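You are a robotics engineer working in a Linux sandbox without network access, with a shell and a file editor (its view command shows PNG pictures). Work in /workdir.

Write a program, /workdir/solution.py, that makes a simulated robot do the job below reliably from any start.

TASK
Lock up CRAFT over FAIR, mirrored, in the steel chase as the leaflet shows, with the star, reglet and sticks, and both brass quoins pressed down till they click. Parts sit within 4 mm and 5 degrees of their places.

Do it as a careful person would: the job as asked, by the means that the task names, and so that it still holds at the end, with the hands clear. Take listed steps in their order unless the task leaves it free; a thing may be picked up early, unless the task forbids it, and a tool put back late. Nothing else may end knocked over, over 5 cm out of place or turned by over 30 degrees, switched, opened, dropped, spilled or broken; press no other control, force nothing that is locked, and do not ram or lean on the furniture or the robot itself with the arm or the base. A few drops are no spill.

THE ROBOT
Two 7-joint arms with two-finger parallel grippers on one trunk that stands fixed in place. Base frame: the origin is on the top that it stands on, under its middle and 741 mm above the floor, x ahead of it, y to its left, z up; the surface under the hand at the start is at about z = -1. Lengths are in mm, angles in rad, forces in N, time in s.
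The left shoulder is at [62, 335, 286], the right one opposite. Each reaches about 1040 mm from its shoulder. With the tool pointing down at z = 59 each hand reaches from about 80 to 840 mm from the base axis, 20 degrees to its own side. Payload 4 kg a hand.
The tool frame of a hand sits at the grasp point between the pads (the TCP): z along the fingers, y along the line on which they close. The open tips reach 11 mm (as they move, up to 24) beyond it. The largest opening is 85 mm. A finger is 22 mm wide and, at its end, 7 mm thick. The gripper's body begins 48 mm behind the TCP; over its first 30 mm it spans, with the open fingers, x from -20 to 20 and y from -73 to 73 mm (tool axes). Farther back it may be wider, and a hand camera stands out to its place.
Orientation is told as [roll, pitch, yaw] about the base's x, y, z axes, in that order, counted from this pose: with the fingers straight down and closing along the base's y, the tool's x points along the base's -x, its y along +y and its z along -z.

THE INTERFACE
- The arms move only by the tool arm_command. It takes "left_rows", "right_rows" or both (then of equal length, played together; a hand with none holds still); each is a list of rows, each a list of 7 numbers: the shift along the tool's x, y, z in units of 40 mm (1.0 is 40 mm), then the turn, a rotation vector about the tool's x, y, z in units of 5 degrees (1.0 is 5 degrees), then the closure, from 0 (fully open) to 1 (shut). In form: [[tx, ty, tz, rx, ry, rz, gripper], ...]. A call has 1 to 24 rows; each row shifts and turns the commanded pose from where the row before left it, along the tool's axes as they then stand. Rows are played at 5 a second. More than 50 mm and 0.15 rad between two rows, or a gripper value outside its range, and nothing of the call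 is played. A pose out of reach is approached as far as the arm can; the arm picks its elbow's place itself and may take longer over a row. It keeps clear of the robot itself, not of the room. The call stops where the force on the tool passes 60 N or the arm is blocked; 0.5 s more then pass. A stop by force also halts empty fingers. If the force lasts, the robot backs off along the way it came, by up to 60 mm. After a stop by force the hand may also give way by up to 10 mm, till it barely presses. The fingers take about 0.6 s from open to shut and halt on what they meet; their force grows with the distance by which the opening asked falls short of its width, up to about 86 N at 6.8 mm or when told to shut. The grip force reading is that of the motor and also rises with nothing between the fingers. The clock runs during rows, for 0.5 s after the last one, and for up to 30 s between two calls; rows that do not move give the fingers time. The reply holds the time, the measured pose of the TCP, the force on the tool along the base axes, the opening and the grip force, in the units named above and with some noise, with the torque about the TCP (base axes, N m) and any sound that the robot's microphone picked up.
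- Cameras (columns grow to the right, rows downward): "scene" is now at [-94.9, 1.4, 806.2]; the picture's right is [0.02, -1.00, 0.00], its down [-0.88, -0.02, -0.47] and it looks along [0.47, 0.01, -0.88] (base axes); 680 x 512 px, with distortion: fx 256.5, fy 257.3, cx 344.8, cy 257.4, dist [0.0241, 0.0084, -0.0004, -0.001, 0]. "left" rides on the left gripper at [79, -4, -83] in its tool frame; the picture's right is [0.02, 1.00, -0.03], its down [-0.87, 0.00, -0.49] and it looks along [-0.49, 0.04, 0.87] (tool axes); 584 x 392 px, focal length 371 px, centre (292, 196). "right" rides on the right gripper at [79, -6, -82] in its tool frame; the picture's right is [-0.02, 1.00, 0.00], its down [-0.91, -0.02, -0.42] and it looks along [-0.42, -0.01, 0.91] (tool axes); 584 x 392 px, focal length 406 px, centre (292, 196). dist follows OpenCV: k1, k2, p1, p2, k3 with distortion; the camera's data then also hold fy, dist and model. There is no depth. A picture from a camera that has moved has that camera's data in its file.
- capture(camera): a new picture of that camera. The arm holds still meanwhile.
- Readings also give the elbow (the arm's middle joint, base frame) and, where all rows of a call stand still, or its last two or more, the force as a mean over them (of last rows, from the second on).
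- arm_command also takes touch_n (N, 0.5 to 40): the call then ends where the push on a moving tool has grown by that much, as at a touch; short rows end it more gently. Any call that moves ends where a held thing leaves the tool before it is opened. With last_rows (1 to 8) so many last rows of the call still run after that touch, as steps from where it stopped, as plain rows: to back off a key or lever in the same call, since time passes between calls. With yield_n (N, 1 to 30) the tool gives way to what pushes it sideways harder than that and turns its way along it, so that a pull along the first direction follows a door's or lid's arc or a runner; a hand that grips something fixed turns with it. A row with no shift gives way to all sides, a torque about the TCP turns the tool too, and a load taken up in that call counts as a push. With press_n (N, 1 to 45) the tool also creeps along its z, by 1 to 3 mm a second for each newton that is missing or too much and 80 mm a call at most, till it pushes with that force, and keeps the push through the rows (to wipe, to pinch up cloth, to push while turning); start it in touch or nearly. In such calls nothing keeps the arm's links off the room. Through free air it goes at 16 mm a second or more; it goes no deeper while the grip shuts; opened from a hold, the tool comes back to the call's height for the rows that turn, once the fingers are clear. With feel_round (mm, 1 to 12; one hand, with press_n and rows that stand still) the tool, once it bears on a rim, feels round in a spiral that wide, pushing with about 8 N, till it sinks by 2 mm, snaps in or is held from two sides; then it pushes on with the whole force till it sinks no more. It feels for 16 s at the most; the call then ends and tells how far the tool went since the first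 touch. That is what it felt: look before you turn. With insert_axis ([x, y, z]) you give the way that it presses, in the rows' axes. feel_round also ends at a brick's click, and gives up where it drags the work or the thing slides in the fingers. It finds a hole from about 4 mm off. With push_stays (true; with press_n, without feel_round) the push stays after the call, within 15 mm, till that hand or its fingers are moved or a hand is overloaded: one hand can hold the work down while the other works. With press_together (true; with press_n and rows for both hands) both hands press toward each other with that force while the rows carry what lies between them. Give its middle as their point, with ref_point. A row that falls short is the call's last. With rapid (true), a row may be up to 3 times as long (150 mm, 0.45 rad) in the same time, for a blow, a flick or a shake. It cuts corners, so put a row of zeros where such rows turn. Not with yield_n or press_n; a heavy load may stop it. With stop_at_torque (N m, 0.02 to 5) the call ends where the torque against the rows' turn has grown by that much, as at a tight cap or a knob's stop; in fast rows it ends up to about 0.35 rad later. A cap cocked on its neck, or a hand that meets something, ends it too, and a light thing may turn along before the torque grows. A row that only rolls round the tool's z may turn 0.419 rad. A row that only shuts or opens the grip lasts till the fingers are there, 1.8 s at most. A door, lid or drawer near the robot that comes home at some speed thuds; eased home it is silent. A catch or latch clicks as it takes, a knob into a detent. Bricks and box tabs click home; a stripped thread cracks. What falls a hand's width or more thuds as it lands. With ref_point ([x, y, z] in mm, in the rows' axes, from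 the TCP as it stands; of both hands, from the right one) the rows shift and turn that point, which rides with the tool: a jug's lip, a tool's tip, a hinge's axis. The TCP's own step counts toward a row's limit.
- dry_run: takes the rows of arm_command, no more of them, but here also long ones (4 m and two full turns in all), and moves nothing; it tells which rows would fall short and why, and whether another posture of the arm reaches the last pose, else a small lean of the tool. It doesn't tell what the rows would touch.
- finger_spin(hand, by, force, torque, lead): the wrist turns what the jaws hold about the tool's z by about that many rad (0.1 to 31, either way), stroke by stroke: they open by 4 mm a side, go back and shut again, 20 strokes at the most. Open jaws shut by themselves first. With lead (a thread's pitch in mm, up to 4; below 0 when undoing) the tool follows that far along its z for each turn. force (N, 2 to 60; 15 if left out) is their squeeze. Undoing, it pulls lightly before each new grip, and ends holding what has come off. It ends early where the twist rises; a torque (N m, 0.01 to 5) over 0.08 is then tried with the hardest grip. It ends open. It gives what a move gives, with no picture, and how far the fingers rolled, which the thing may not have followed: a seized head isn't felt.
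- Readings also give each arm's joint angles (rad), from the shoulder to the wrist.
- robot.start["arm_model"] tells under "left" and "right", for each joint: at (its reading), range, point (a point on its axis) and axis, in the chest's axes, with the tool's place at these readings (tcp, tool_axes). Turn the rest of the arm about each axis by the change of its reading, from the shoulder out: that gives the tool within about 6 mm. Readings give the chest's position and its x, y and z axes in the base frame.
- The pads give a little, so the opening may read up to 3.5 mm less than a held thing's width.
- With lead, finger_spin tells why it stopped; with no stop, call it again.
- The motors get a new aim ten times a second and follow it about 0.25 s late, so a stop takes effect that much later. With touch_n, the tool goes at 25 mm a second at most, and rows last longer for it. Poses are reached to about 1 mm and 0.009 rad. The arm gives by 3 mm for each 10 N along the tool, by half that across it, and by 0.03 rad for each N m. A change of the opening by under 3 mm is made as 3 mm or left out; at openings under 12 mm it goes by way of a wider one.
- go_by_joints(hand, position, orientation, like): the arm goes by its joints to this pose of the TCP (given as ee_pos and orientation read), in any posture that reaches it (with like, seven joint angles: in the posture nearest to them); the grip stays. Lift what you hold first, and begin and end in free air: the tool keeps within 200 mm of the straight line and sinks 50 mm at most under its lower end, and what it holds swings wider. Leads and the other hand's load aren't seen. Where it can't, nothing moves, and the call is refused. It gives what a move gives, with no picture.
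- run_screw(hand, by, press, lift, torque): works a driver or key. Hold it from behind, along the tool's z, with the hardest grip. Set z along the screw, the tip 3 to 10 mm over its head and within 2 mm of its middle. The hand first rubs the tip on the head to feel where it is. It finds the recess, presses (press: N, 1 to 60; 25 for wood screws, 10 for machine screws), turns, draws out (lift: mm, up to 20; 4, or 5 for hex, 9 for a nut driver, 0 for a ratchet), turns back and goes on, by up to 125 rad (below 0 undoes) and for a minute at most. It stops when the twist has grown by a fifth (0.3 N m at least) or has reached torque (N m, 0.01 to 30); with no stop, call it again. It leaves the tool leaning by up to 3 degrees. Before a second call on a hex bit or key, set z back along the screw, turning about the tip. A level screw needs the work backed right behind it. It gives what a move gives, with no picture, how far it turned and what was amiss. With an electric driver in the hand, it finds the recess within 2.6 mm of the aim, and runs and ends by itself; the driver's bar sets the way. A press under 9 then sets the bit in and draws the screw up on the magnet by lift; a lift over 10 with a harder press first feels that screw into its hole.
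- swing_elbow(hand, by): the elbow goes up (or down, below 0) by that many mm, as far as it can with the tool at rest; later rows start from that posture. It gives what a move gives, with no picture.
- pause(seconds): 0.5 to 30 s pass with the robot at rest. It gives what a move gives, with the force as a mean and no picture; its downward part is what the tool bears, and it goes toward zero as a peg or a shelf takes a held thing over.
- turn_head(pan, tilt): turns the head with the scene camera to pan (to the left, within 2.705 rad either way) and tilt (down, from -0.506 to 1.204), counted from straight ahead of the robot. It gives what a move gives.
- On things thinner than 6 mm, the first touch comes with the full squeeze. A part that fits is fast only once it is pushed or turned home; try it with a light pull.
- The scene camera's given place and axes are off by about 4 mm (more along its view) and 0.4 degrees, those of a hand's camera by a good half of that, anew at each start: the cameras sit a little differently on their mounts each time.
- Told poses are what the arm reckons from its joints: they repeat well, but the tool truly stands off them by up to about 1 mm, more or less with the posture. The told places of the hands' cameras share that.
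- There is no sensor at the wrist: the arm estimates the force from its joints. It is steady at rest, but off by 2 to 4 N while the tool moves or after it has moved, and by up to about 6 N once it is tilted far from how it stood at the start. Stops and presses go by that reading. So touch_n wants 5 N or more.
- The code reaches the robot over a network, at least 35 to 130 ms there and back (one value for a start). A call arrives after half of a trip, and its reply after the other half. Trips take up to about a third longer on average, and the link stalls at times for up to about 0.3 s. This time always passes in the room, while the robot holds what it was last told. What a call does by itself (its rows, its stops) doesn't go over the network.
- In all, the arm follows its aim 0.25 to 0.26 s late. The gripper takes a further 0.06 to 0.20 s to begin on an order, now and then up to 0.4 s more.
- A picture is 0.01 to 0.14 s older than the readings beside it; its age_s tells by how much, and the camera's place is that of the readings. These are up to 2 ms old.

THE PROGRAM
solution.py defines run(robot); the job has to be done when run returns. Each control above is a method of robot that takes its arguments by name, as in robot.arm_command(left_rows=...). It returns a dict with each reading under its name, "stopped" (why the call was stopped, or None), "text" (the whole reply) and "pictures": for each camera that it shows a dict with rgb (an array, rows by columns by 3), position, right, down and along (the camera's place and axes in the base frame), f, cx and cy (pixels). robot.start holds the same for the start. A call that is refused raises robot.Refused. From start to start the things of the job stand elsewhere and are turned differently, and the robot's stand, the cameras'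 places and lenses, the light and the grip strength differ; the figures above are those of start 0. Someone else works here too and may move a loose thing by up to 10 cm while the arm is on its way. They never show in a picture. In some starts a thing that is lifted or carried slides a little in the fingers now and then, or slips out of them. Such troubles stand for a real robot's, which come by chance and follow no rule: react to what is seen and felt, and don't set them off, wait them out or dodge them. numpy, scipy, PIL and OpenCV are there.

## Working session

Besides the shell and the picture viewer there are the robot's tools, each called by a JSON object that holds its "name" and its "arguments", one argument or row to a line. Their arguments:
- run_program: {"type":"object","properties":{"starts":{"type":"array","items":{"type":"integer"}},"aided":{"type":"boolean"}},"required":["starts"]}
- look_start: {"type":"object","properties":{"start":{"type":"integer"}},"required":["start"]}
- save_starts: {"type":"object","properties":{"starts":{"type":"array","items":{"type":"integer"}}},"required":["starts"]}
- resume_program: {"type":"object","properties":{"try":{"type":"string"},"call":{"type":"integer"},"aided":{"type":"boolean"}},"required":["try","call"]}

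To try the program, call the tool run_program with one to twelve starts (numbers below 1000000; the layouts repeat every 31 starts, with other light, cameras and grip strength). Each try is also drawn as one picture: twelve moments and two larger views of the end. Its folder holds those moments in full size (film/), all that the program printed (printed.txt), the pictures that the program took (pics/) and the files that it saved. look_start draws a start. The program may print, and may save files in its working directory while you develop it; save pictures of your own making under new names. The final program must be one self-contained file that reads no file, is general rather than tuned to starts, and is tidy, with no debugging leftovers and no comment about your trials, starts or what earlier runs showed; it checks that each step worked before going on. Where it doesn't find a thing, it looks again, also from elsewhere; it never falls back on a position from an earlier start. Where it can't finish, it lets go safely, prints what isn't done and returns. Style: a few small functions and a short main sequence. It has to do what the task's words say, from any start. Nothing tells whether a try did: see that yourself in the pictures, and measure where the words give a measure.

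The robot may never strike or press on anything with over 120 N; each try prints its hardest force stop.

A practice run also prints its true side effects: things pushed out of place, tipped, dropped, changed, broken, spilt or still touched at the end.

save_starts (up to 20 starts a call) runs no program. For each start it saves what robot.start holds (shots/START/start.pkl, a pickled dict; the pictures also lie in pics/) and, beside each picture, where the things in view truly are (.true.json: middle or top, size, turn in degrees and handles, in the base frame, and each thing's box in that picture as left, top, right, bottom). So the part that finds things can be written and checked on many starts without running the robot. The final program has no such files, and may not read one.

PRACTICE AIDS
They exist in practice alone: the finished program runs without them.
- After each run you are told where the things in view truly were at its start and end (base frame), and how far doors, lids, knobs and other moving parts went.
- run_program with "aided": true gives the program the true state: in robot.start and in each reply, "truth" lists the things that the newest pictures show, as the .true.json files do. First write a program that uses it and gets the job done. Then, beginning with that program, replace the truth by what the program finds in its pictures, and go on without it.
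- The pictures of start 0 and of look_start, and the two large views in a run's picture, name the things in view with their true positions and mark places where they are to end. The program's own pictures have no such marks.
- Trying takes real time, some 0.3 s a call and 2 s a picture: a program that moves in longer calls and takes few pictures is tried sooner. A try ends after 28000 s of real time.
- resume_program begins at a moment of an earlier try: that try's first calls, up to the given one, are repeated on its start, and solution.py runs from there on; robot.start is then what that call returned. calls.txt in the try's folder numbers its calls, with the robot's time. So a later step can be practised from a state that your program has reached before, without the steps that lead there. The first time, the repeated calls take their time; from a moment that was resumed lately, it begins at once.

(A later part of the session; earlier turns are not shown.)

```bash
cd /workdir && cat src/g_bench.py
```

```text
# ---------------------------------------------------------------- the bench

class Bench:
    """The hands, and what is known of the things on the table."""

    def __init__(self, robot):
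        self.robot, self.hands = robot, [Hand(robot, name) for name in SHOULDER]
        self.fixed, self.loose, self.done = list(ROBOT), [], []
        self.sought, self.last_seen, self.released = (), None, False
        self.forme, self.scale, self.top = frame([0, 0, -100]), 1, None
        self.dice, self.whim = np.random.default_rng(0), 0

    def in_forme(self, x, y, z, *angles):
        return self.forme @ frame([x * self.scale, y * self.scale, z * self.scale, *angles])

    def middle(self):
        return self.in_forme(*MIDDLE)[:3, 3]

    def seat(self, place):
        """The part as it should sit in its place."""
        due = self.in_forme(place.x, place.y, FLOOR + SIZES[place.kind][2] / 2, place.yaw)
        return Part(place.kind, pose_of(due), self.scale, sure=True)

    def seated(self):
        return [self.seat(place) for place in self.done]

    def nearest_hand(self):
        return min(self.hands, key=lambda hand: length(hand.aim[:3] - self.middle()))

    def lose_track(self, hand):
        """Notes that what a hand has held may now lie anyhow below it."""
        self.last_seen, self.released = hand.aim[:3] * (1, 1, 0), True

    def tick_off(self, place):
        self.done, self.released = [*self.done, place], False
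        for hand in self.hands:
            hand.clicked = False

    def guesses(self, reach):
        """Rows of [x, y, z, yaw, scale] for the chase's middle, if it has moved that far."""
        steps = np.arange(-reach, reach + 1, 20)
        return (np.r_[self.middle(), pose_of(self.forme)[3], self.scale]
                + grid(steps, steps, [0], steps / 3, [0]))

    def from_edge(self, points):
        """How far the points lie inside the table's edge."""
        return -distance(points, [self.top])

    def chase(self):
        """The floor and the four walls of the chase as obstacles."""
        (left, foot), (right, head), (width, depth) = RIM[3], RIM[1], WELL[6]
        boxes = [((*FLANGE[3], 0), (*FLANGE[1], FLOOR)),
                 ((left, 0, 0), (right, head, WALL)), ((left, foot, 0), (right, depth, WALL)),
                 ((left, foot, 0), (0, head, WALL)), ((width, foot, 0), (right, head, WALL))]
        return [solid(self.forme, *box * self.scale, 0) for box in np.array(boxes)]

    def solids(self, hand, but=None):
        """What a hand has to keep clear of."""
        parts = [solid(frame(part.pose), *bounds(part.kind)[[0, -1]] * part.scale,
                       0 if part.sure else 3)
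                 for part in self.loose + self.seated() if part is not but]
        busy = [solid(frame(other.aim), (-60, -30, 100), (0, 30, 400), 50)
                for other in self.hands if other is not hand and other.grip]
        return [TABLE, *self.fixed, *self.chase(), *parts, *busy]

    def ranked(self, options):
        """The options by their first item, a cost; after failures chance has a say."""
        return sorted(options, key=lambda option: option[0] + self.whim * self.dice.random())

    def can_follow(self, hand, path, alone=True):
        for other in self.hands:
            if alone and other is not hand and not other.grip:
                self.park(other)
        return hand.can_follow(path)

    def reach(self, hand, pose, patience=1):
        """Brings a hand to the pose, with the other one out of the way, if that can be done."""
        path = route(hand, hand.aim, pose, hand.balls(), self.solids(hand), patience)
        if path is None or not self.can_follow(hand, coarse(path), pose is not hand.home):
            print('   no way', hand.name, path is None, hand.aim.round(), pose.round()) #DEV
            return False
        hand.follow(path)
        return True

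    def go(self, hand, pose):
        if not self.reach(hand, pose, patience=8):
            raise Trouble(f"the {hand.name} hand finds no way")

    def park(self, hand):
        if length(hand.aim - hand.home) > 10:
            self.go(hand, hand.home)
            if hand.contorted():
                print('   STRAIGHTEN', hand.name, hand.reading("joint angles")) #DEV
                hand.straighten()

    def viewpoints(self, hand, point, away, yaw):
        """Costs and poses with a free sight of a point; those right above it are the cheapest."""
        yaws = np.arange(0, 360, 20) + (yaw or 0)
        poses = grid([0], [0], [0], yaws, [0], (-20, 0, 12, 24, 45, 60))
        poses[:, :3] = point - carry(frame(poses), carry(hand.mount, [0, -.08 * away, away]))
        poses = hand.unwound(poses)
        sights = carry(frame(poses), hand.mount[:3, 3]) - point
        lines = point + sights[:, None] * np.linspace(.15, .9, 12)[:, None]
        free = distance(lines, self.fixed).min(1)
        good = (room(hand, poses, hand_balls(85), self.solids(hand)) > 12) & (free > 5)
        turned = 0 if yaw is None else np.abs(wrap(poses[:, 3] - yaw))
        costs = (effort(hand, poses) + np.degrees(np.arccos(sights[:, 2] / length(sights))) / 15
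                 + ramp(free, 50, 0) * 4 + turned / 20)
        return zip(costs[good], poses[good])

    def look(self, point, away, by=None, yaw=None, insist=True):
        """A picture of a point from that far away; a hand and its yaw may be wished for."""
        options = [(cost + 2.5 * (hand is not by), hand, pose)
                   for hand in ([by] if by and insist else self.hands)
                   for cost, pose in self.viewpoints(hand, point, away, yaw)]
        for _, hand, pose in self.ranked(options)[:12]:
            hand.opening = hand.opening if hand.grip else 85
            if self.reach(hand, pose):
                return hand.capture()
        raise Trouble("a place cannot be looked at")

    def survey(self, hand):
        """Pictures of the chase from six sides."""
        middle, pictures = self.middle(), []
        for away, aside, turn in ((360, -130, -130), (360, 130, -130), (240, 0, -40),
                                  (340, -120, 50), (340, 120, 50), (240, 0, 135)):
            yaw = heading(middle - hand.shoulder) + 180 + turn
            pictures.append(self.look(carry(frame([*middle, yaw]), [0, aside, 0]), away, hand, yaw))
        return pictures

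    def follow_chase(self, pictures, spread):
        """Corrects the place of the chase, which slides easily; tells whether it was seen."""
        x, y, _, yaw = pose_of(self.forme)[:4]
        fit, _, share = fit_chase(pictures, np.r_[x, y, yaw, self.scale, np.zeros(6)],
                                  np.r_[spread, spread, spread / 2, np.zeros(7)], (8, 5, 3, 2))
        print('   chase', (fit[:3] - (x, y, yaw)).round(2), round(share, 2)) #DEV
        if share > .45:
            self.forme = frame([*fit[:2], 0, fit[2]])
        return share > .3

    def view_chase(self, hand):
        """A picture of the whole chase, which is sought farther off if it has been moved."""
        for away in (280, 480, 280, 480, 280):
            picture = self.look(self.middle(), away, hand)
            if self.follow_chase([picture], 3) and away < 400:
                return picture
            rough, fit = spot_chase(picture, self.guesses(120))
            if fit > .4:
                fit = measure_chase([picture], np.r_[rough[:4], self.scale],
                                    np.r_[10, 10, 5, np.zeros(7)])[0]
                self.forme = frame([*fit[:2], 0, fit[2]])
        raise Trouble("the chase is not seen")

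    def hide_fixtures(self, picture):
        for fixture in self.fixed:
            picture.paint(picture.hidden, hull(fixture))
        for shoulder in SHOULDER.values():
            picture.paint(picture.hidden, shoulder * (1, 1, 0) + CUBE * (108, 108, 16))
        outline = np.vstack([np.insert(line, 2, z, 1)
                             for line, z in ((FLANGE, 0), (FLANGE, FLOOR), (RIM, WALL))])
        picture.paint(picture.hidden, carry(self.forme, outline * self.scale), border=3)

    def take_stock(self, picture):
        """Brings the list of loose parts up to date with a picture; gives the new ones."""
        self.hide_fixtures(picture)
        kept = []
        for part in self.loose:
            if not in_clear_view(picture, part):
                kept.append(part)
            elif part.sure:
                again = refine(Patch(picture, part.pose[:3], .6), part, self.scale)
                if again.score > .7 * part.score and length(again.pose - part.pose) < 5:
                    kept.append(part)
        known = [part for part in kept if part.sure]
        tumbled = self.sought + SPARE * (len(spares(known)) < len(SPARE))
        new = find_parts(picture, known, guises(tumbled), self.scale)
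        new = [part for part in new if self.from_edge(part.pose[:3]) > 30]
        print('   saw', [(p.kind, p.pose[[0,1,3,4,5]].round().astype(int).tolist(), round(p.score), bool(p.sure), p.second) for p in new]) #DEV
        self.loose = [part for part in kept if not any(map(part.overlaps, new))] + new
        return new

    def search(self, kinds):
        """Looks over the table, outward from where a part was last seen, till these are known."""
        unseen = self.middle() + grid(range(-800, 801, 30), range(-800, 801, 30), [0])
        unseen = unseen[(self.from_edge(unseen) > 30) & (unseen[:, 0] > -120)
                        & (distance(unseen, self.fixed + self.chase()) > 15)]
        for _ in range(22):
            known = [part.kind for part in self.loose if part.sure]
            known += ["spare"] * len(spares(self.loose))
            if all(known.count(kind) >= kinds.count(kind) for kind in kinds) or not len(unseen):
                return
            hints = [length(unseen - part.pose[:3]) < 30 for part in self.loose if not part.sure]
            weights = np.exp(-length(unseen - self.last_seen) / 180) * (1 + 10 * np.any(hints, 0))
            close = length(unseen - unseen[:, None]) < 150
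            best = (close @ weights).argmax()
            point = np.average(unseen[close[best]], 0, weights[close[best]])
            point = unseen[length(unseen - point).argmin()]
            seen = length(unseen - point) < 50
            print('  search', point.round()) #DEV
            with suppress(Trouble):
                picture = self.look(point, 400)
                framed = picture.shows(unseen[:, None] + CUBE * (60, 60, 0)).all(1)
                self.take_stock(picture)
                seen |= framed & picture.shows(unseen)
            unseen = unseen[~seen]


def find_fixtures(bench):
    """Finds the chase, the leaflet and the table roughly, with the head's camera."""
    scene = Picture(bench.robot.capture(camera="scene")["pictures"]["scene"])
    chase, chase_fit = spot_chase(scene, grid(range(150, 701, 25), range(-400, 401, 25), [-4],
                                              range(0, 180, 15), [1.06]))
    (x, y, _, yaw, size), leaflet_fit = spot_leaflet(scene, chase)
    table, table_fit = spot_table(scene, chase)
    print('fixtures', chase, chase_fit, x, y, yaw, size, leaflet_fit, table, table_fit) #DEV
    if chase_fit < .4 or leaflet_fit < .3 or table_fit < .15:
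        raise Trouble("the chase, the leaflet and the table are not all seen")
    leaflet = solid(frame([x, y, 0, yaw, SHEET_SLOPE]), (-SHEET[0] / 2 * size, 0, -190),
                    (SHEET[0] / 2 * size, SHEET[1] * size, 0), 10)
    corner = np.r_[TABLE_TOP / 2 * table[4], 1000]
    bench.fixed, bench.top = [*ROBOT, leaflet], solid(frame(table[:4]), -corner, corner, 0)
    # The head of the chase is the long side that faces the leaflet.
    centred = frame([*chase[:2], 0, yaw + wrap(chase[3] - yaw, 180)])
    bench.forme, bench.scale = centred @ frame(-MIDDLE * chase[4]), chase[4]
    bench.last_seen = bench.middle()


def calibrate(bench, hand):
    """Feels the height of the chase's floor, and measures chase and camera from several sides."""
    if bench.whim:
        find_fixtures(bench)
    middle, yaw = bench.middle(), pose_of(bench.forme)[3]
    ahead = heading(middle - hand.shoulder) + 180
    above = hand.unwound([*middle[:2], 70, ahead + wrap(yaw - ahead, 90), 0, 0])
    hand.opening = 14
    bench.go(hand, above)
    hand.follow([raised(above, -25)])
    if hand.move(raised(above, -62), step=1.5, touch_n=5):
        raise Trouble("the floor of the chase is not felt")
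    error = FLOOR * bench.scale + tip(14) - hand.measured()[2]
    hand.shift[2] += error
    hand.aim = raised(hand.aim, error)
    hand.follow([raised(above, 30)])
    pictures = bench.survey(hand)
    rough = np.median([spot_chase(picture, bench.guesses(0))[0] for picture in pictures], 0)
    fit, count, share = measure_chase(pictures, (rough + bench.guesses(0)[0]) / 2,
                                      np.array([10, 10, 5, .1, 3, 3, 8, .5, .5, .5]))
    print('calibrated', hand.name, hand.shift, rough, fit, fit[3].round(3), count, share) #DEV
    if count < 200 or share < .66 or length(rough[:2] - middle[:2]) > 35:
        raise Trouble("the chase is not seen clearly")
    bench.forme, bench.scale = frame([*fit[:2], 0, fit[2]]), fit[3]
    hand.mount_error = hand.mount_error @ frame(fit[4:])
```

```bash
cd /workdir && cat src/i_job.py; cat src/a_head.py
```

```text
# ---------------------------------------------------------------- the job

@dataclass
class Place:
    """Where a part belongs in the forme, how high the fingertips are as it is let go, and its
    way there: steps of x, y and z off that pose and of the dip of its leading end."""
    kind: str
    x: float
    y: float
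    yaw: float
    tips: float
    way: list


def line_of_type(kinds, y, tips):
    """Each block slides up against the head or the reglet, then left against its neighbour,
    and eases off."""
    ends = np.cumsum([WIDTHS[kind] for kind in kinds])
    way = [(10, -5, 0, 0), (10, 1.3, 0, 0), (-1.3, 1.3, 0, 0), (-.2, .2, 0, 0)]
    return [Place(kind, end - WIDTHS[kind] / 2, y, 0, tips, way) for kind, end in zip(kinds, ends)]


# A stick slides in over the rim, packs the type and backs off. Sticks and quoins dip one end
# into their slot, find its wall with that end and level out.
PLACES = [*line_of_type("CRAFT"[::-1], -20, WALL + 1.5),
          Place("reglet", 72.2, -44, 0, FLOOR + 9,
                [(8, -24, 0, 0), (-2.5, -24, 0, 0), (-1.2, -24, 0, 0)]),
          *line_of_type(["star", *"FAIR"[::-1]], -68, FLOOR + 19),
          Place("short stick", 148.9, -44.4, -90, FLOOR + 23,
                [(20, -7, 2.5, 0), (-1.5, -7, 2.5, 0), (3, -7, 2.5, 0), (3, -7, .5, 6),
                 (3, 2, .5, 6), (3, 1, 0, 0)]),
          Place("long stick", 78.4, -94, 0, FLOOR + 23,
                [(8, -20, 2.5, 0), (8, 1.5, 2.5, 0), (8, -2.1, 2.5, 0), (8, -2.1, .5, 4),
                 (-2, -2.1, .5, 4), (.4, -2.1, .5, 4), (.4, -2.1, 0, 0)]),
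          Place("short quoin", 165.7, -44.8, 90, WALL + 2,
                [(0, 5, 5, 12), (0, -3.5, 5, 12), (0, -2.2, 0, 0)]),
          Place("long quoin", 72.6, -110.1, 0, WALL + 2,
                [(5, 0, 4, 8), (-3.5, 0, 4, 8), (-2.5, 0, 0, 0)])]


def over(bench, place, x, y, height, dip=0):
    """The frame of a part off its place, with its middle at a height."""
    return bench.in_forme(place.x, place.y, 0) @ frame([x, y, height, place.yaw, 0, -dip])


def plan_for(bench, part, place):
    """The next moves that bring a part nearer to its place, or None."""
    return (plan_direct(bench, part, over(bench, place, *place.way[0][:2], HOVER))
            or plan_relay(bench, part, UPRIGHT) or plan_handover(bench, part)
            or plan_relay(bench, part, ON_SIDE))


def locate(bench, place):
    """Finds the part for a place and measures it from close by, as the hand comes for it."""
    bench.sought = (place.kind,)
    bench.search([other.kind for other in PLACES[len(bench.done):] if other.kind == place.kind])
    for turn in (0, 80, -80, 160):
        if place.kind not in [part.kind for part in bench.loose]:
            bench.search([place.kind])
        parts = [part for part in bench.loose if part.kind == place.kind]
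        if not parts:
            break
        part = min(parts, key=lambda part: (not part.sure, not part.is_upright(),
                                            length(part.pose[:3] - bench.last_seen)))
        for hand in filter(Hand.contorted, bench.hands):
            bench.park(hand)
        plan, bench.last_seen = plan_for(bench, part, place), part.pose[:3]
        hand, yaw = (plan[0][0].hand, plan[0][0].pose[3] + turn) if plan else (None, None)
        picture = bench.look(part.pose[:3], 190 + .7 * SIZES[part.kind][0], hand, yaw, insist=False)
        bench.loose.remove(part)
        for seen in bench.take_stock(picture):
            certain = seen.sure or turn == 160 and seen.is_like(part)
            if certain and seen.kind == part.kind and length((seen.pose - part.pose)[:2]) < 30:
                return seen
    for part in bench.loose:
        part.sure &= part.kind in SPARE and len(spares(bench.loose)) <= len(SPARE)
    raise Trouble(f"no {place.kind} is found")


def fetch(bench, place):
    """Takes the part for a place, turns it upright if need be, and holds it over that place."""
    for _ in range(5):
        plan = plan_for(bench, locate(bench, place), place)
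        if not plan:
            raise Trouble(f"the {place.kind} cannot be reached")
        grip, target = plan[0]
        direct = len(plan) == 1 and target[2, 3] > HOVER - 1
        take(bench, grip, 2.5 if direct or place.kind in SPACERS else 5)
        grip.hand.capture() #DEV
        for taker, spot in plan[1:]:
            carry_to(bench, grip, target)
            take(bench, taker, 2.5)
            taker.hand.capture() #DEV
            let_go(grip.hand, 10)
            bench.park(grip.hand)
            grip, target = taker, spot
        if direct:
            carry_to(bench, grip, target)
            return grip
        lay_down(bench, grip, target)
    raise Trouble(f"the {place.kind} does not come to lie handily")


def set_in(bench, grip, place):
    """Lowers a held part beside its place, slides it home and lets go."""
    hand = grip.hand
    picture = hand.capture()
    held = Part(place.kind, pose_of(picture.hand @ np.linalg.inv(grip.hold)), bench.scale)
    again = refine(Patch(picture, held.pose[:3], .6), held, bench.scale) #DEV
    print('   held', pose_of(np.linalg.inv(frame(held.pose)) @ frame(again.pose))[[0, 1, 3]], round(again.scale / bench.scale, 3), round(again.score)) #DEV
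    picture.paint(picture.hidden, held.corners(3))
    if not bench.follow_chase([picture], 1.5):
        bench.view_chase(hand)
        bench.go(hand, grip.pose_for(over(bench, place, *place.way[0][:2], HOVER)))
    height = place.tips * bench.scale + tip(grip.width) - grip.hold[2, 3]
    first, *others = [grip.pose_for(over(bench, place, x, y, height + z, dip))
                      for x, y, z, dip in place.way]
    hand.move(raised(first, 20), first, step=4, touch_n=8)
    print('   down', (hand.measured() - first)[2].round(1), bench.forme[:3, :3].T @ hand.reading("wrist_force")) #DEV
    if hand.measured()[2] > first[2] + 3.5:
        raise Trouble(f"the {place.kind} does not go down")
    for pose in others:
        hand.move(pose, step=3, touch_n=16)
        print('   slide', bench.forme[:3, :3].T @ hand.reading("wrist_force"), bench.forme[:3, :3].T @ (hand.measured() - pose)[:3]) #DEV
    if hand.measured()[2] > others[-1][2] + 3.5:
        raise Trouble(f"the {place.kind} does not go in")
    bench.lose_track(hand)
    let_go(hand, 3)


def approach(bench, tips, opening):
    """Brings the handiest hand over the first of some frames for its fingertips; gives that
    hand and its poses for them."""
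    ways = [(hand, hand.unwound(pose_of(tips @ frame([0, 0, tip(opening), turn]))))
            for hand in bench.hands for turn in (0, 180)]
    options = [(effort(hand, poses)[0] + length(poses[0] - hand.aim) / 100, hand, poses)
               for hand, poses in ways]
    for _, hand, poses in bench.ranked(options):
        hand.opening = opening
        if bench.reach(hand, raised(poses[0], 35)):
            return hand, poses
    raise Trouble("no hand gets over the chase")


def push_reglet(bench, place):
    """Pushes the reglet against the first line with the sides of both fingers."""
    tips = [bench.in_forme(place.x, y, FLOOR) @ frame([0, -11, 2.5, 90]) for y in (-76, -47, -52)]
    hand, (start, end, back) = approach(bench, tips, 70)
    if not hand.move(start, step=5, touch_n=7):
        raise Trouble("the fingers do not get behind the reglet")
    hand.move(end, step=3, touch_n=9)
    hand.follow([back, raised(back, 45)])


def feel_stick(bench, place):
    """Touches a stick's outer edge with the shut fingers; tells whether it is down in its slot."""
    top = over(bench, place, *place.way[-1][:2], WALL * bench.scale)
    hand, (home,) = approach(bench, [top @ frame([0, 5.5 if place.yaw else -5.5, 0])], 0)
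    hand.move(raised(home, 24), raised(home, -6), step=2.5, touch_n=6)
    height = hand.measured()[2] - home[2]
    print('   touch', height.round(1), hand.reading("wrist_force"), hand.clicked) #DEV
    hand.follow([raised(home, 45)])
    return -1.8 < height < 2.5


def press_quoin(bench, place):
    """Presses a quoin ever harder with the shut fingers; tells whether it has clicked home."""
    def is_home():
        return any(hand.clicked for hand in bench.hands) and abs(hand.measured()[2] - home[2]) < 2.5

    top = over(bench, place, *place.way[-1][:2], (WALL + 6) * bench.scale)
    hand, (home,) = approach(bench, [top], 0)
    hand.move(raised(home, 24), raised(home, -4), step=2.5, touch_n=6)
    print('   touch', (hand.measured()[2] - home[2]).round(1), hand.reading("wrist_force"), hand.clicked) #DEV
    for force in (20, 32, 45):
        if not is_home() and -2.5 < hand.measured()[2] - home[2] < 10:
            hand.move(*[hand.aim] * 6, press_n=force)
            hand.trust_reading(1)
            print('   press', (hand.measured()[2] - home[2]).round(1), hand.reading("wrist_force"), hand.clicked) #DEV
    locked = is_home()
    hand.follow([raised(home, 45)])
    return locked


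def is_in_place(bench, part, place):
    """Whether a part is seen so near its place that packing and locking do the rest."""
    off = np.linalg.inv(frame(bench.seat(place).pose)) @ frame(part.pose)
    print('   CHECK', place.kind, pose_of(off), round(part.score)) #DEV
    askew = np.abs(wrap(heading(off[:3, 0]) - np.array(turns(part.kind)))).min()
    near = (np.abs(off[:3, 3]) < (5.5, 5.5, 9 if part.kind in QUOINS else 5)).all()
    return part.score > 50 and near and askew < 8 and part.is_upright()


def make_sure(bench, place):
    """Brings home a part that has been set in; tells whether it is heard, felt or seen there."""
    if place.kind in QUOINS:
        return press_quoin(bench, place)
    if place.kind in STICKS:
        return feel_stick(bench, place)
    if place.kind == "reglet":
        push_reglet(bench, place)
    picture = bench.view_chase(bench.nearest_hand())
    due = bench.seat(place)
    return is_in_place(bench, refine(Patch(picture, due.pose[:3], .6), due, bench.scale), place)


def retrieve(bench, place):
    """Seeks a part in and around the chase, and takes it out unless it is in its place; tells
    whether it is."""
    hand = bench.nearest_hand()
    bench.view_chase(hand)
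    if place.kind in STICKS and feel_stick(bench, place):
        return True
    pictures = bench.survey(hand)
    bench.follow_chase(pictures, 3)
    spots = grid(range(-20, 200, 42), range(-140, 40, 42), (FLOOR, WALL + 2))
    grounds = carry(bench.forme, spots * bench.scale)
    part = find_fallen(pictures, place.kind, bench.scale, grounds, bench.loose, bench.seated())
    if is_in_place(bench, part, place):
        return True
    gap = distance(np.vstack([part.corners(), part.pose[:3]]), bench.chase()).min()
    if part.score > 40 and gap < 15:
        pick_out(bench, part)
    return False


def recover(bench):
    """Frees the hands after a failed step; what is still held goes back on the table."""
    for hand in sorted(bench.hands, key=Hand.holds):
        with suppress(Trouble):
            if hand.holds():
                put_aside(bench, hand.grip)
        with suppress(Trouble):
            if hand.grip:
                hand.capture() #DEV
                bench.lose_track(hand)
                let_go(hand, 8)
            elif hand.aim[2] < 130:
                hand.move(withdrawn(hand.aim, 50), step=15)
            bench.park(hand)


def persist(bench, step, *arguments):
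    """Does a step; after a failure it frees the hands and tries in another way."""
    for bench.whim in range(6):
        try:
            return step(bench, *arguments)
        except (Trouble, bench.robot.Refused) as trouble:
            print(f"A step has failed: {trouble}.")
            recover(bench)
            reason = str(trouble)
    raise Trouble(reason)


def lock_in(bench, place):
    """Brings a part to its place, from the table or from where a failed attempt has left it."""
    print(place.kind, bench.whim, max(h.reply['clock'] for h in bench.hands)) #DEV
    near = length(bench.last_seen - bench.middle()) < 260 or bench.whim > 2
    there = bench.released and near and retrieve(bench, place)
    if not there:
        set_in(bench, fetch(bench, place), place)
    if not (there and place.kind in WIDTHS or make_sure(bench, place)):
        raise Trouble(f"the {place.kind} is not in its place")
    bench.tick_off(place)


def clear_view(bench):
    """Takes both arms up and out to their sides."""
    for hand in bench.hands:
        hand.move(np.r_[hand.aim[:2], 400, hand.aim[3:]])
    for hand in bench.hands:
        hand.move(np.r_[400, 380 * hand.side, 400, hand.aim[3:]])
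        hand.straighten()


def run(robot):
    bench = Bench(robot)
    try:
        clear_view(bench)
        persist(bench, find_fixtures)
        for hand in bench.hands:
            persist(bench, calibrate, hand)
        bench.search([place.kind for place in PLACES] + ["spare"] * len(SPARE))
        for place in PLACES:
            persist(bench, lock_in, place)
        print("The forme is locked up: both quoins have clicked.")
    except (Trouble, robot.Refused) as trouble:
        missing = ", ".join(place.kind for place in PLACES[len(bench.done):])
        print(f"Not done, since {trouble}. Not in place: {missing}.")
    recover(bench)


"""Locks up CRAFT over FAIR, mirrored, in the steel chase.

Lengths are in mm and angles in degrees. A pose is [x, y, z, yaw, roll, pitch], a frame is its
4 x 4 matrix. The forme's frame lies on the table under the inner corner at the head and left
of the chase, with x along the lines of type and y toward the head. Sizes of the chase and the
parts are nominal and go with one scale, which is measured.
"""
import itertools
import re
from contextlib import suppress
from dataclasses import dataclass, replace
from functools import lru_cache

import cv2
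import numpy as np
from scipy.ndimage import map_coordinates
from scipy.optimize import least_squares
from scipy.spatial.transform import Rotation
from scipy.special import softmax

FLOOR, WALL = 4, 19
WELL = [(0, 0), (159.6, 0), (159.6, -20.8), (172.8, -20.8), (172.8, -68.8), (159.6, -68.8),
        (159.6, -104), (110.8, -104), (110.8, -117.2), (34.4, -117.2), (34.4, -104), (0, -104)]
RIM = [(-15, 15), (184, 15), (184, -128.4), (-15, -128.4)]
FLANGE = [(-22.7, 22.7), (191.7, 22.7), (191.7, -136.1), (-22.7, -136.1)]
MIDDLE = np.array([84.5, -56.7, 0])
TABLE_TOP = np.array([1350, 800])

# The leaflet's sheet, and its drawings, titles and border as (x, y, width, height, darkness).
SHEET, SHEET_SLOPE = (447, 320), 60
PRINT = [(-145, 200, 112, 72, .55), (-2, 200, 112, 72, .3), (141, 200, 112, 72, .35),
         (-145, 59, 112, 72, .35), (-2, 73, 112, 72, .7), (141, 66, 130, 96, .7),
         (-98, 301, 228, 20, .45), (140, 136, 134, 14, .45),
         (0, 160, *SHEET, -.3), (0, 335, 500, 30, .5)]

SHOULDER = {"left": np.array([60., 330, 286]), "right": np.array([60., -330, 286])}
UPPER_ARM, FOREARM, WRIST = 421, 314, 310
# How far the fingers reach down a part, open beyond its width and shut below it.
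BITE, GAPE, SQUEEZE = 7.5, 12, 9
# How high a part is held over its place, and how wide a berth things are given on the way.
HOVER, BERTH = 56, 14
DOWN = np.diag([-1., 1, -1, 1])


class Trouble(Exception):
    """A step did not work; it may work after a fresh look."""


# ---------------------------------------------------------------- geometry

def frame(pose):
    """The frames of one or more poses; missing angles are zero."""
    pose = np.asarray(pose, float)
    pose = np.concatenate([pose, np.zeros(pose.shape[:-1] + (6 - pose.shape[-1],))], -1)
    out = np.tile(np.eye(4), pose.shape[:-1] + (1, 1))
    out[..., :3, :3] = Rotation.from_euler("ZXY", pose[..., 3:], degrees=True).as_matrix()
    out[..., :3, 3] = pose[..., :3]
    return out


def pose_of(at):
    angles = Rotation.from_matrix(at[..., :3, :3]).as_euler("ZXY", degrees=True)
    return np.concatenate([at[..., :3, 3], angles], -1)


def carry(at, points):
    """Points given in one or more frames, told in the outer frame."""
    points = np.asarray(points, float)
    origin = at[..., None, :3, 3] if points.ndim > 1 else at[..., :3, 3]
    return points @ np.swapaxes(at[..., :3, :3], -1, -2) + origin


def raised(pose, by):
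    return pose + np.array([0, 0, by, 0, 0, 0])


def length(vectors):
    return np.linalg.norm(vectors, axis=-1)


def heading(vectors):
    return np.degrees(np.arctan2(vectors[..., 1], vectors[..., 0]))


def wrap(angle, period=360):
    return (angle + period / 2) % period - period / 2


def grid(*axes):
    return np.stack(np.meshgrid(*axes, indexing="ij"), -1).reshape(-1, len(axes)).astype(float)


def climb(score, best, steps, halvings=4):
    """Pattern search from a guess; score rates many rows at once."""
    moves = grid(*[(0, -step, step) if step else (0,) for step in steps])
    for _ in range(60):
        values = score(best + moves)
        best = best + moves[values.argmax()]
        if values.argmax() == 0:
            if not halvings:
                break
            moves, halvings = moves / 2, halvings - 1
    return best, values.max()
```

```bash
cd /workdir && cat tr.py t40.py t45.py pm.py; cat src/d_q_net.py; cat final.sh build.sh
```

```text
import numpy as np,sys
X=np.load('tmp/X.npy'); y=X[:,-2].astype(int); st=X[:,-1].astype(int)
w=1/np.bincount(st)[st]**.75; w*=1/np.bincount(y,w)[y]**.6; w/=w.sum()
def train(F,y,w,H,iters=5000,seed=0,wd=2e-5):
    rng=np.random.default_rng(seed); mu=F.mean(0); C=np.linalg.cholesky(np.linalg.inv(np.cov(F.T)+1e-3*np.eye(F.shape[1]))); Z=np.float32((F-mu)@C)
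    P=[rng.normal(0,.4,(F.shape[1],H)),np.zeros(H),rng.normal(0,.3,(H,6)),np.zeros(6)]; m=[0*p for p in P]; v=[0*p for p in P]
    I=rng.choice(len(y),(iters,512),p=w/w.sum())
    for t,i in enumerate(I):
        h=np.tanh(Z[i]@P[0]+P[1]); o=h@P[2]+P[3]; p=np.exp(o-o.max(1,keepdims=True)); p/=p.sum(1,keepdims=True)
        pt=p[np.arange(512),y[i]].copy(); p[np.arange(512),y[i]]-=1; p*=(pt/(pt+.01))[:,None]/512; d=p@P[2].T*(1-h*h)
        for k,g in enumerate([Z[i].T@d+wd*P[0],d.sum(0),h.T@p+wd*P[2],p.sum(0)]):
            m[k]=.9*m[k]+.1*g; v[k]=.995*v[k]+.005*g*g; P[k]-=.03*(1-t/iters)*m[k]/(np.sqrt(v[k]/(1-.995**(t+1)))+1e-8)
    A=C@P[0]; return A,P[1]-mu@A,P[2],P[3]
def prob(P,F):
    o=np.tanh(F@P[0]+P[1])@P[2]+P[3]; p=np.exp(o-o.max(1,keepdims=True)); return p/p.sum(1,keepdims=True)
if __name__=='__main__':
  F=X[:,:-2]; H=int(sys.argv[1]); best=None; w=w*np.where(st>=1000,float(sys.argv[2]),1)
  for seed in range(4):
    P=train(F,y,w,H,14000,seed,1e-4); P=[np.round(p,2) if i<2 else np.round(p,1) for i,p in enumerate(P)]; p=prob(P,F); ok=p.argmax(1)==y; L=np.average(-np.log(p[np.arange(len(p)),y]+.01),weights=w)
    print('loss %.3f'%L,*[[round(float(np.average(ok[(y==c)&m],weights=w[(y==c)&m])),3) for c in range(6)] for m in(st<1000,st>=1000)])
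    if not best or L<best[0]: best=L,P
  P=best[1]; rows=lambda W,b,k:',\n'.join('    '+str(tuple(np.round(r*k).astype(int).tolist())) for r in np.c_[b,W.T])
  open('src/d_q_net.py','w').write(f"""# A small net that tells the material of a pixel from its features; rows begin with their bias.
MATERIALS = ("ground", "wood", "ink", "red", "brown", "brass")
FIRST_LAYER = np.float32([
{rows(P[0],P[1],100)}]) / 100
SECOND_LAYER = np.float32([
{rows(P[2],P[3],10)}]) / 10


""")
from rl import *
import rl
def loadpics(run,idx,name,shift,start):
    fs=files(rundir(run)); out=[]
    p0=Picture(dev.load(rundir(run)+f'/pics/000_{name}.png'))
    for i in idx:
        p=Picture(dev.load(fs[i])); p.camera=frame([0,0,shift])@p.camera
        p.hand=p.camera@np.linalg.inv(start[name]); mask_fingers(p,85); out.append(p)
    return out
if __name__=='__main__':
  m=pickle.load(open(rundir('026_start329')+'/meta.pkl','rb'))
  mount={'left':np.linalg.inv(m[0]['hand'])@m[0]['camera'],'right':np.linalg.inv(m[6]['hand'])@m[6]['camera']}
  for run in ('025_start329','026_start329'):
    b=Bench.__new__(Bench); sc=dev.load(sorted(glob.glob(rundir(run)+'/pics/*scene.png'))[-1])
    b.robot=type('R',(),dict(capture=lambda s,camera:{'pictures':{'scene':sc}}))(); find_fixtures(b)
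    for name,idx,sh in (('left',range(6),4.33),('right',range(6,12),4.69)):
        pictures=loadpics(run,idx,name,sh,mount)
        rough = np.median([spot_chase(picture, b.guesses(0))[0] for picture in pictures], 0)
        r=(rough + b.guesses(0)[0]) / 2
        corner = carry(frame(r[:4]), -MIDDLE * r[4])[:2]
        res=[fit_chase(pictures, np.r_[corner + o, r[3:], np.zeros(6)], np.array([10, 10, 5, .1, 3, 3, 8, .5, .5, .5]), (10, 7, 4, 3, 2, 2)) for o in 9*RING[:,:2]]
        for f,s in sorted(res,key=lambda x:-x[1])[:4]: print(run,name,f,f[3].round(4),round(s,3))
        fit=max(res,key=lambda x:x[1])[0]; b.forme, b.scale = frame([*fit[:2], 0, fit[2]]), fit[3]
from t40 import *
import rl
rl.print=lambda *a:None
m=pickle.load(open(rundir('026_start329')+'/meta.pkl','rb'))
mount={'left':np.linalg.inv(m[0]['hand'])@m[0]['camera'],'right':np.linalg.inv(m[6]['hand'])@m[6]['camera']}
for run in ('025_start329','024_start301','019_start264','023_start292'):
    b=Bench.__new__(Bench); sc=dev.load(sorted(glob.glob(rundir(run)+'/pics/*scene.png'))[-1])
    b.robot=type('R',(),dict(capture=lambda s,camera:{'pictures':{'scene':sc}}))(); find_fixtures(b)
    for name,idx in (('left',range(6)),('right',range(6,12))):
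        pictures=loadpics(run,idx,name,4.4,mount) if '025' in run else [getpic(run,i+1)[0] for i in idx]; t=time.time()
        rough = np.median([spot_chase(picture, b.guesses(0))[0] for picture in pictures], 0)
        fit,n,s=measure_chase(pictures,(rough + b.guesses(0)[0]) / 2,np.array([10, 10, 5, .1, 3, 3, 8, .5, .5, .5]))
        print(run,name,fit,n,round(s,2),round(time.time()-t,1)); b.forme, b.scale = frame([*fit[:2], 0, fit[2]]), fit[3]
"""pm.py run cols zoom call,call,...  : montage of a final run's pictures by call number"""
import sys,glob,os
from mont import mont
d=glob.glob(f'/workdir/runs/{sys.argv[1]}*')[0]
calls=[l.split() for l in open(d+'/calls.txt')]
caps=[int(c[0]) for c in calls if c[3]=='capture']
fs=sorted(glob.glob(d+'/pics/*.png'),key=lambda f:int(os.path.basename(f).split('_')[0]))[-len(caps):]
m=dict(zip(caps,fs))
if len(sys.argv)==4:
    a,b=map(int,sys.argv[2:]); t=0
    out=[]
    for c in calls:
        if a<=int(c[0])<=b and c[3]!='dry_run': out.append(f"{c[0]}:{'CAP'+m[int(c[0])][-9:-4] if c[3]=='capture' else round(float(c[1])-t,1)}")
        t=float(c[1])
    print(' '.join(out))
else:
    ns=list(map(int,sys.argv[4].split(','))); mont([m[n] for n in ns],'/tmp/m.png',int(sys.argv[2]),float(sys.argv[3]),labels=[f'{n} {m[n][-9:-4]}' for n in ns])
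# A small net that tells from a pixel's features whether it shows ground, wood, ink, red, brown
# or brass; rows begin with their bias.
FIRST_LAYER = np.float32([
    (235, 33, -268, -53, 184, 688, -935, -558, 1135, 251, 42, -1763, 931),
    (507, 68, -274, -29, -695, 503, 228, 64, -236, 87, 718, -1465, -303),
    (-97, 115, 321, 336, -168, 531, -41, 283, -1464, 838, 149, -499, 115),
    (-460, 100, 224, -142, -174, 1390, -2, -7, 153, 53, 171, -759, 594),
    (-81, 21, 180, -35, 48, 192, -2796, -35, 395, 513, -126, -221, 2728),
    (102, -98, -176, 533, -157, -1787, 2555, 166, 2146, -3027, 143, 904, -1234),
    (-78, 2, 439, 93, -628, 2039, -729, 146, -427, 144, 886, -4382, 1487),
    (126, 22, 324, -74, -233, -122, -267, -83, -73, 222, -61, 546, -57),
    (-29, 13, 261, -117, 302, -3439, 976, -167, 2524, -810, -571, 3432, -63),
    (118, 345, 451, -473, -500, -55, 424, 207, 242, -271, 343, -148, -483),
    (-105, -144, -217, -70, -36, 1168, 271, -6, 24, 252, 47, 199, -104),
    (195, 256, -754, 18, -279, 1198, 595, -73, 190, -299, 153, -2536, 170)]) / 100
SECOND_LAYER = np.float32([
    (54, -7, -2, -23, 9, -7, 10, 1, 16, -11, -6, -43, 15),
    (-32, 0, 13, 23, -20, -22, -6, 14, 23, -4, -10, 15, 5),
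    (16, -14, -6, -1, -21, 11, -15, -4, -29, -14, 8, -8, -3),
    (0, 1, -22, -24, 11, 2, -3, -10, 20, 2, 18, 16, -7),
    (-42, 21, 30, 11, 21, 1, 17, -23, -14, 7, 18, 6, -23),
    (-13, -2, -13, 13, 0, 16, -3, 22, -16, 21, -27, 14, 14)]) / 10


cd /workdir; cat src/[a-i]_*.py | grep -v '#DEV' | python3 -c "import sys; sys.stdout.write(sys.stdin.read().rstrip()+'\n')" > solution.py; python3 -c "import solution"; wc solution.py
cd /workdir; cat src/[a-i]_*.py src/z_log.py $* > solution.py; python3 -c "import solution"
```

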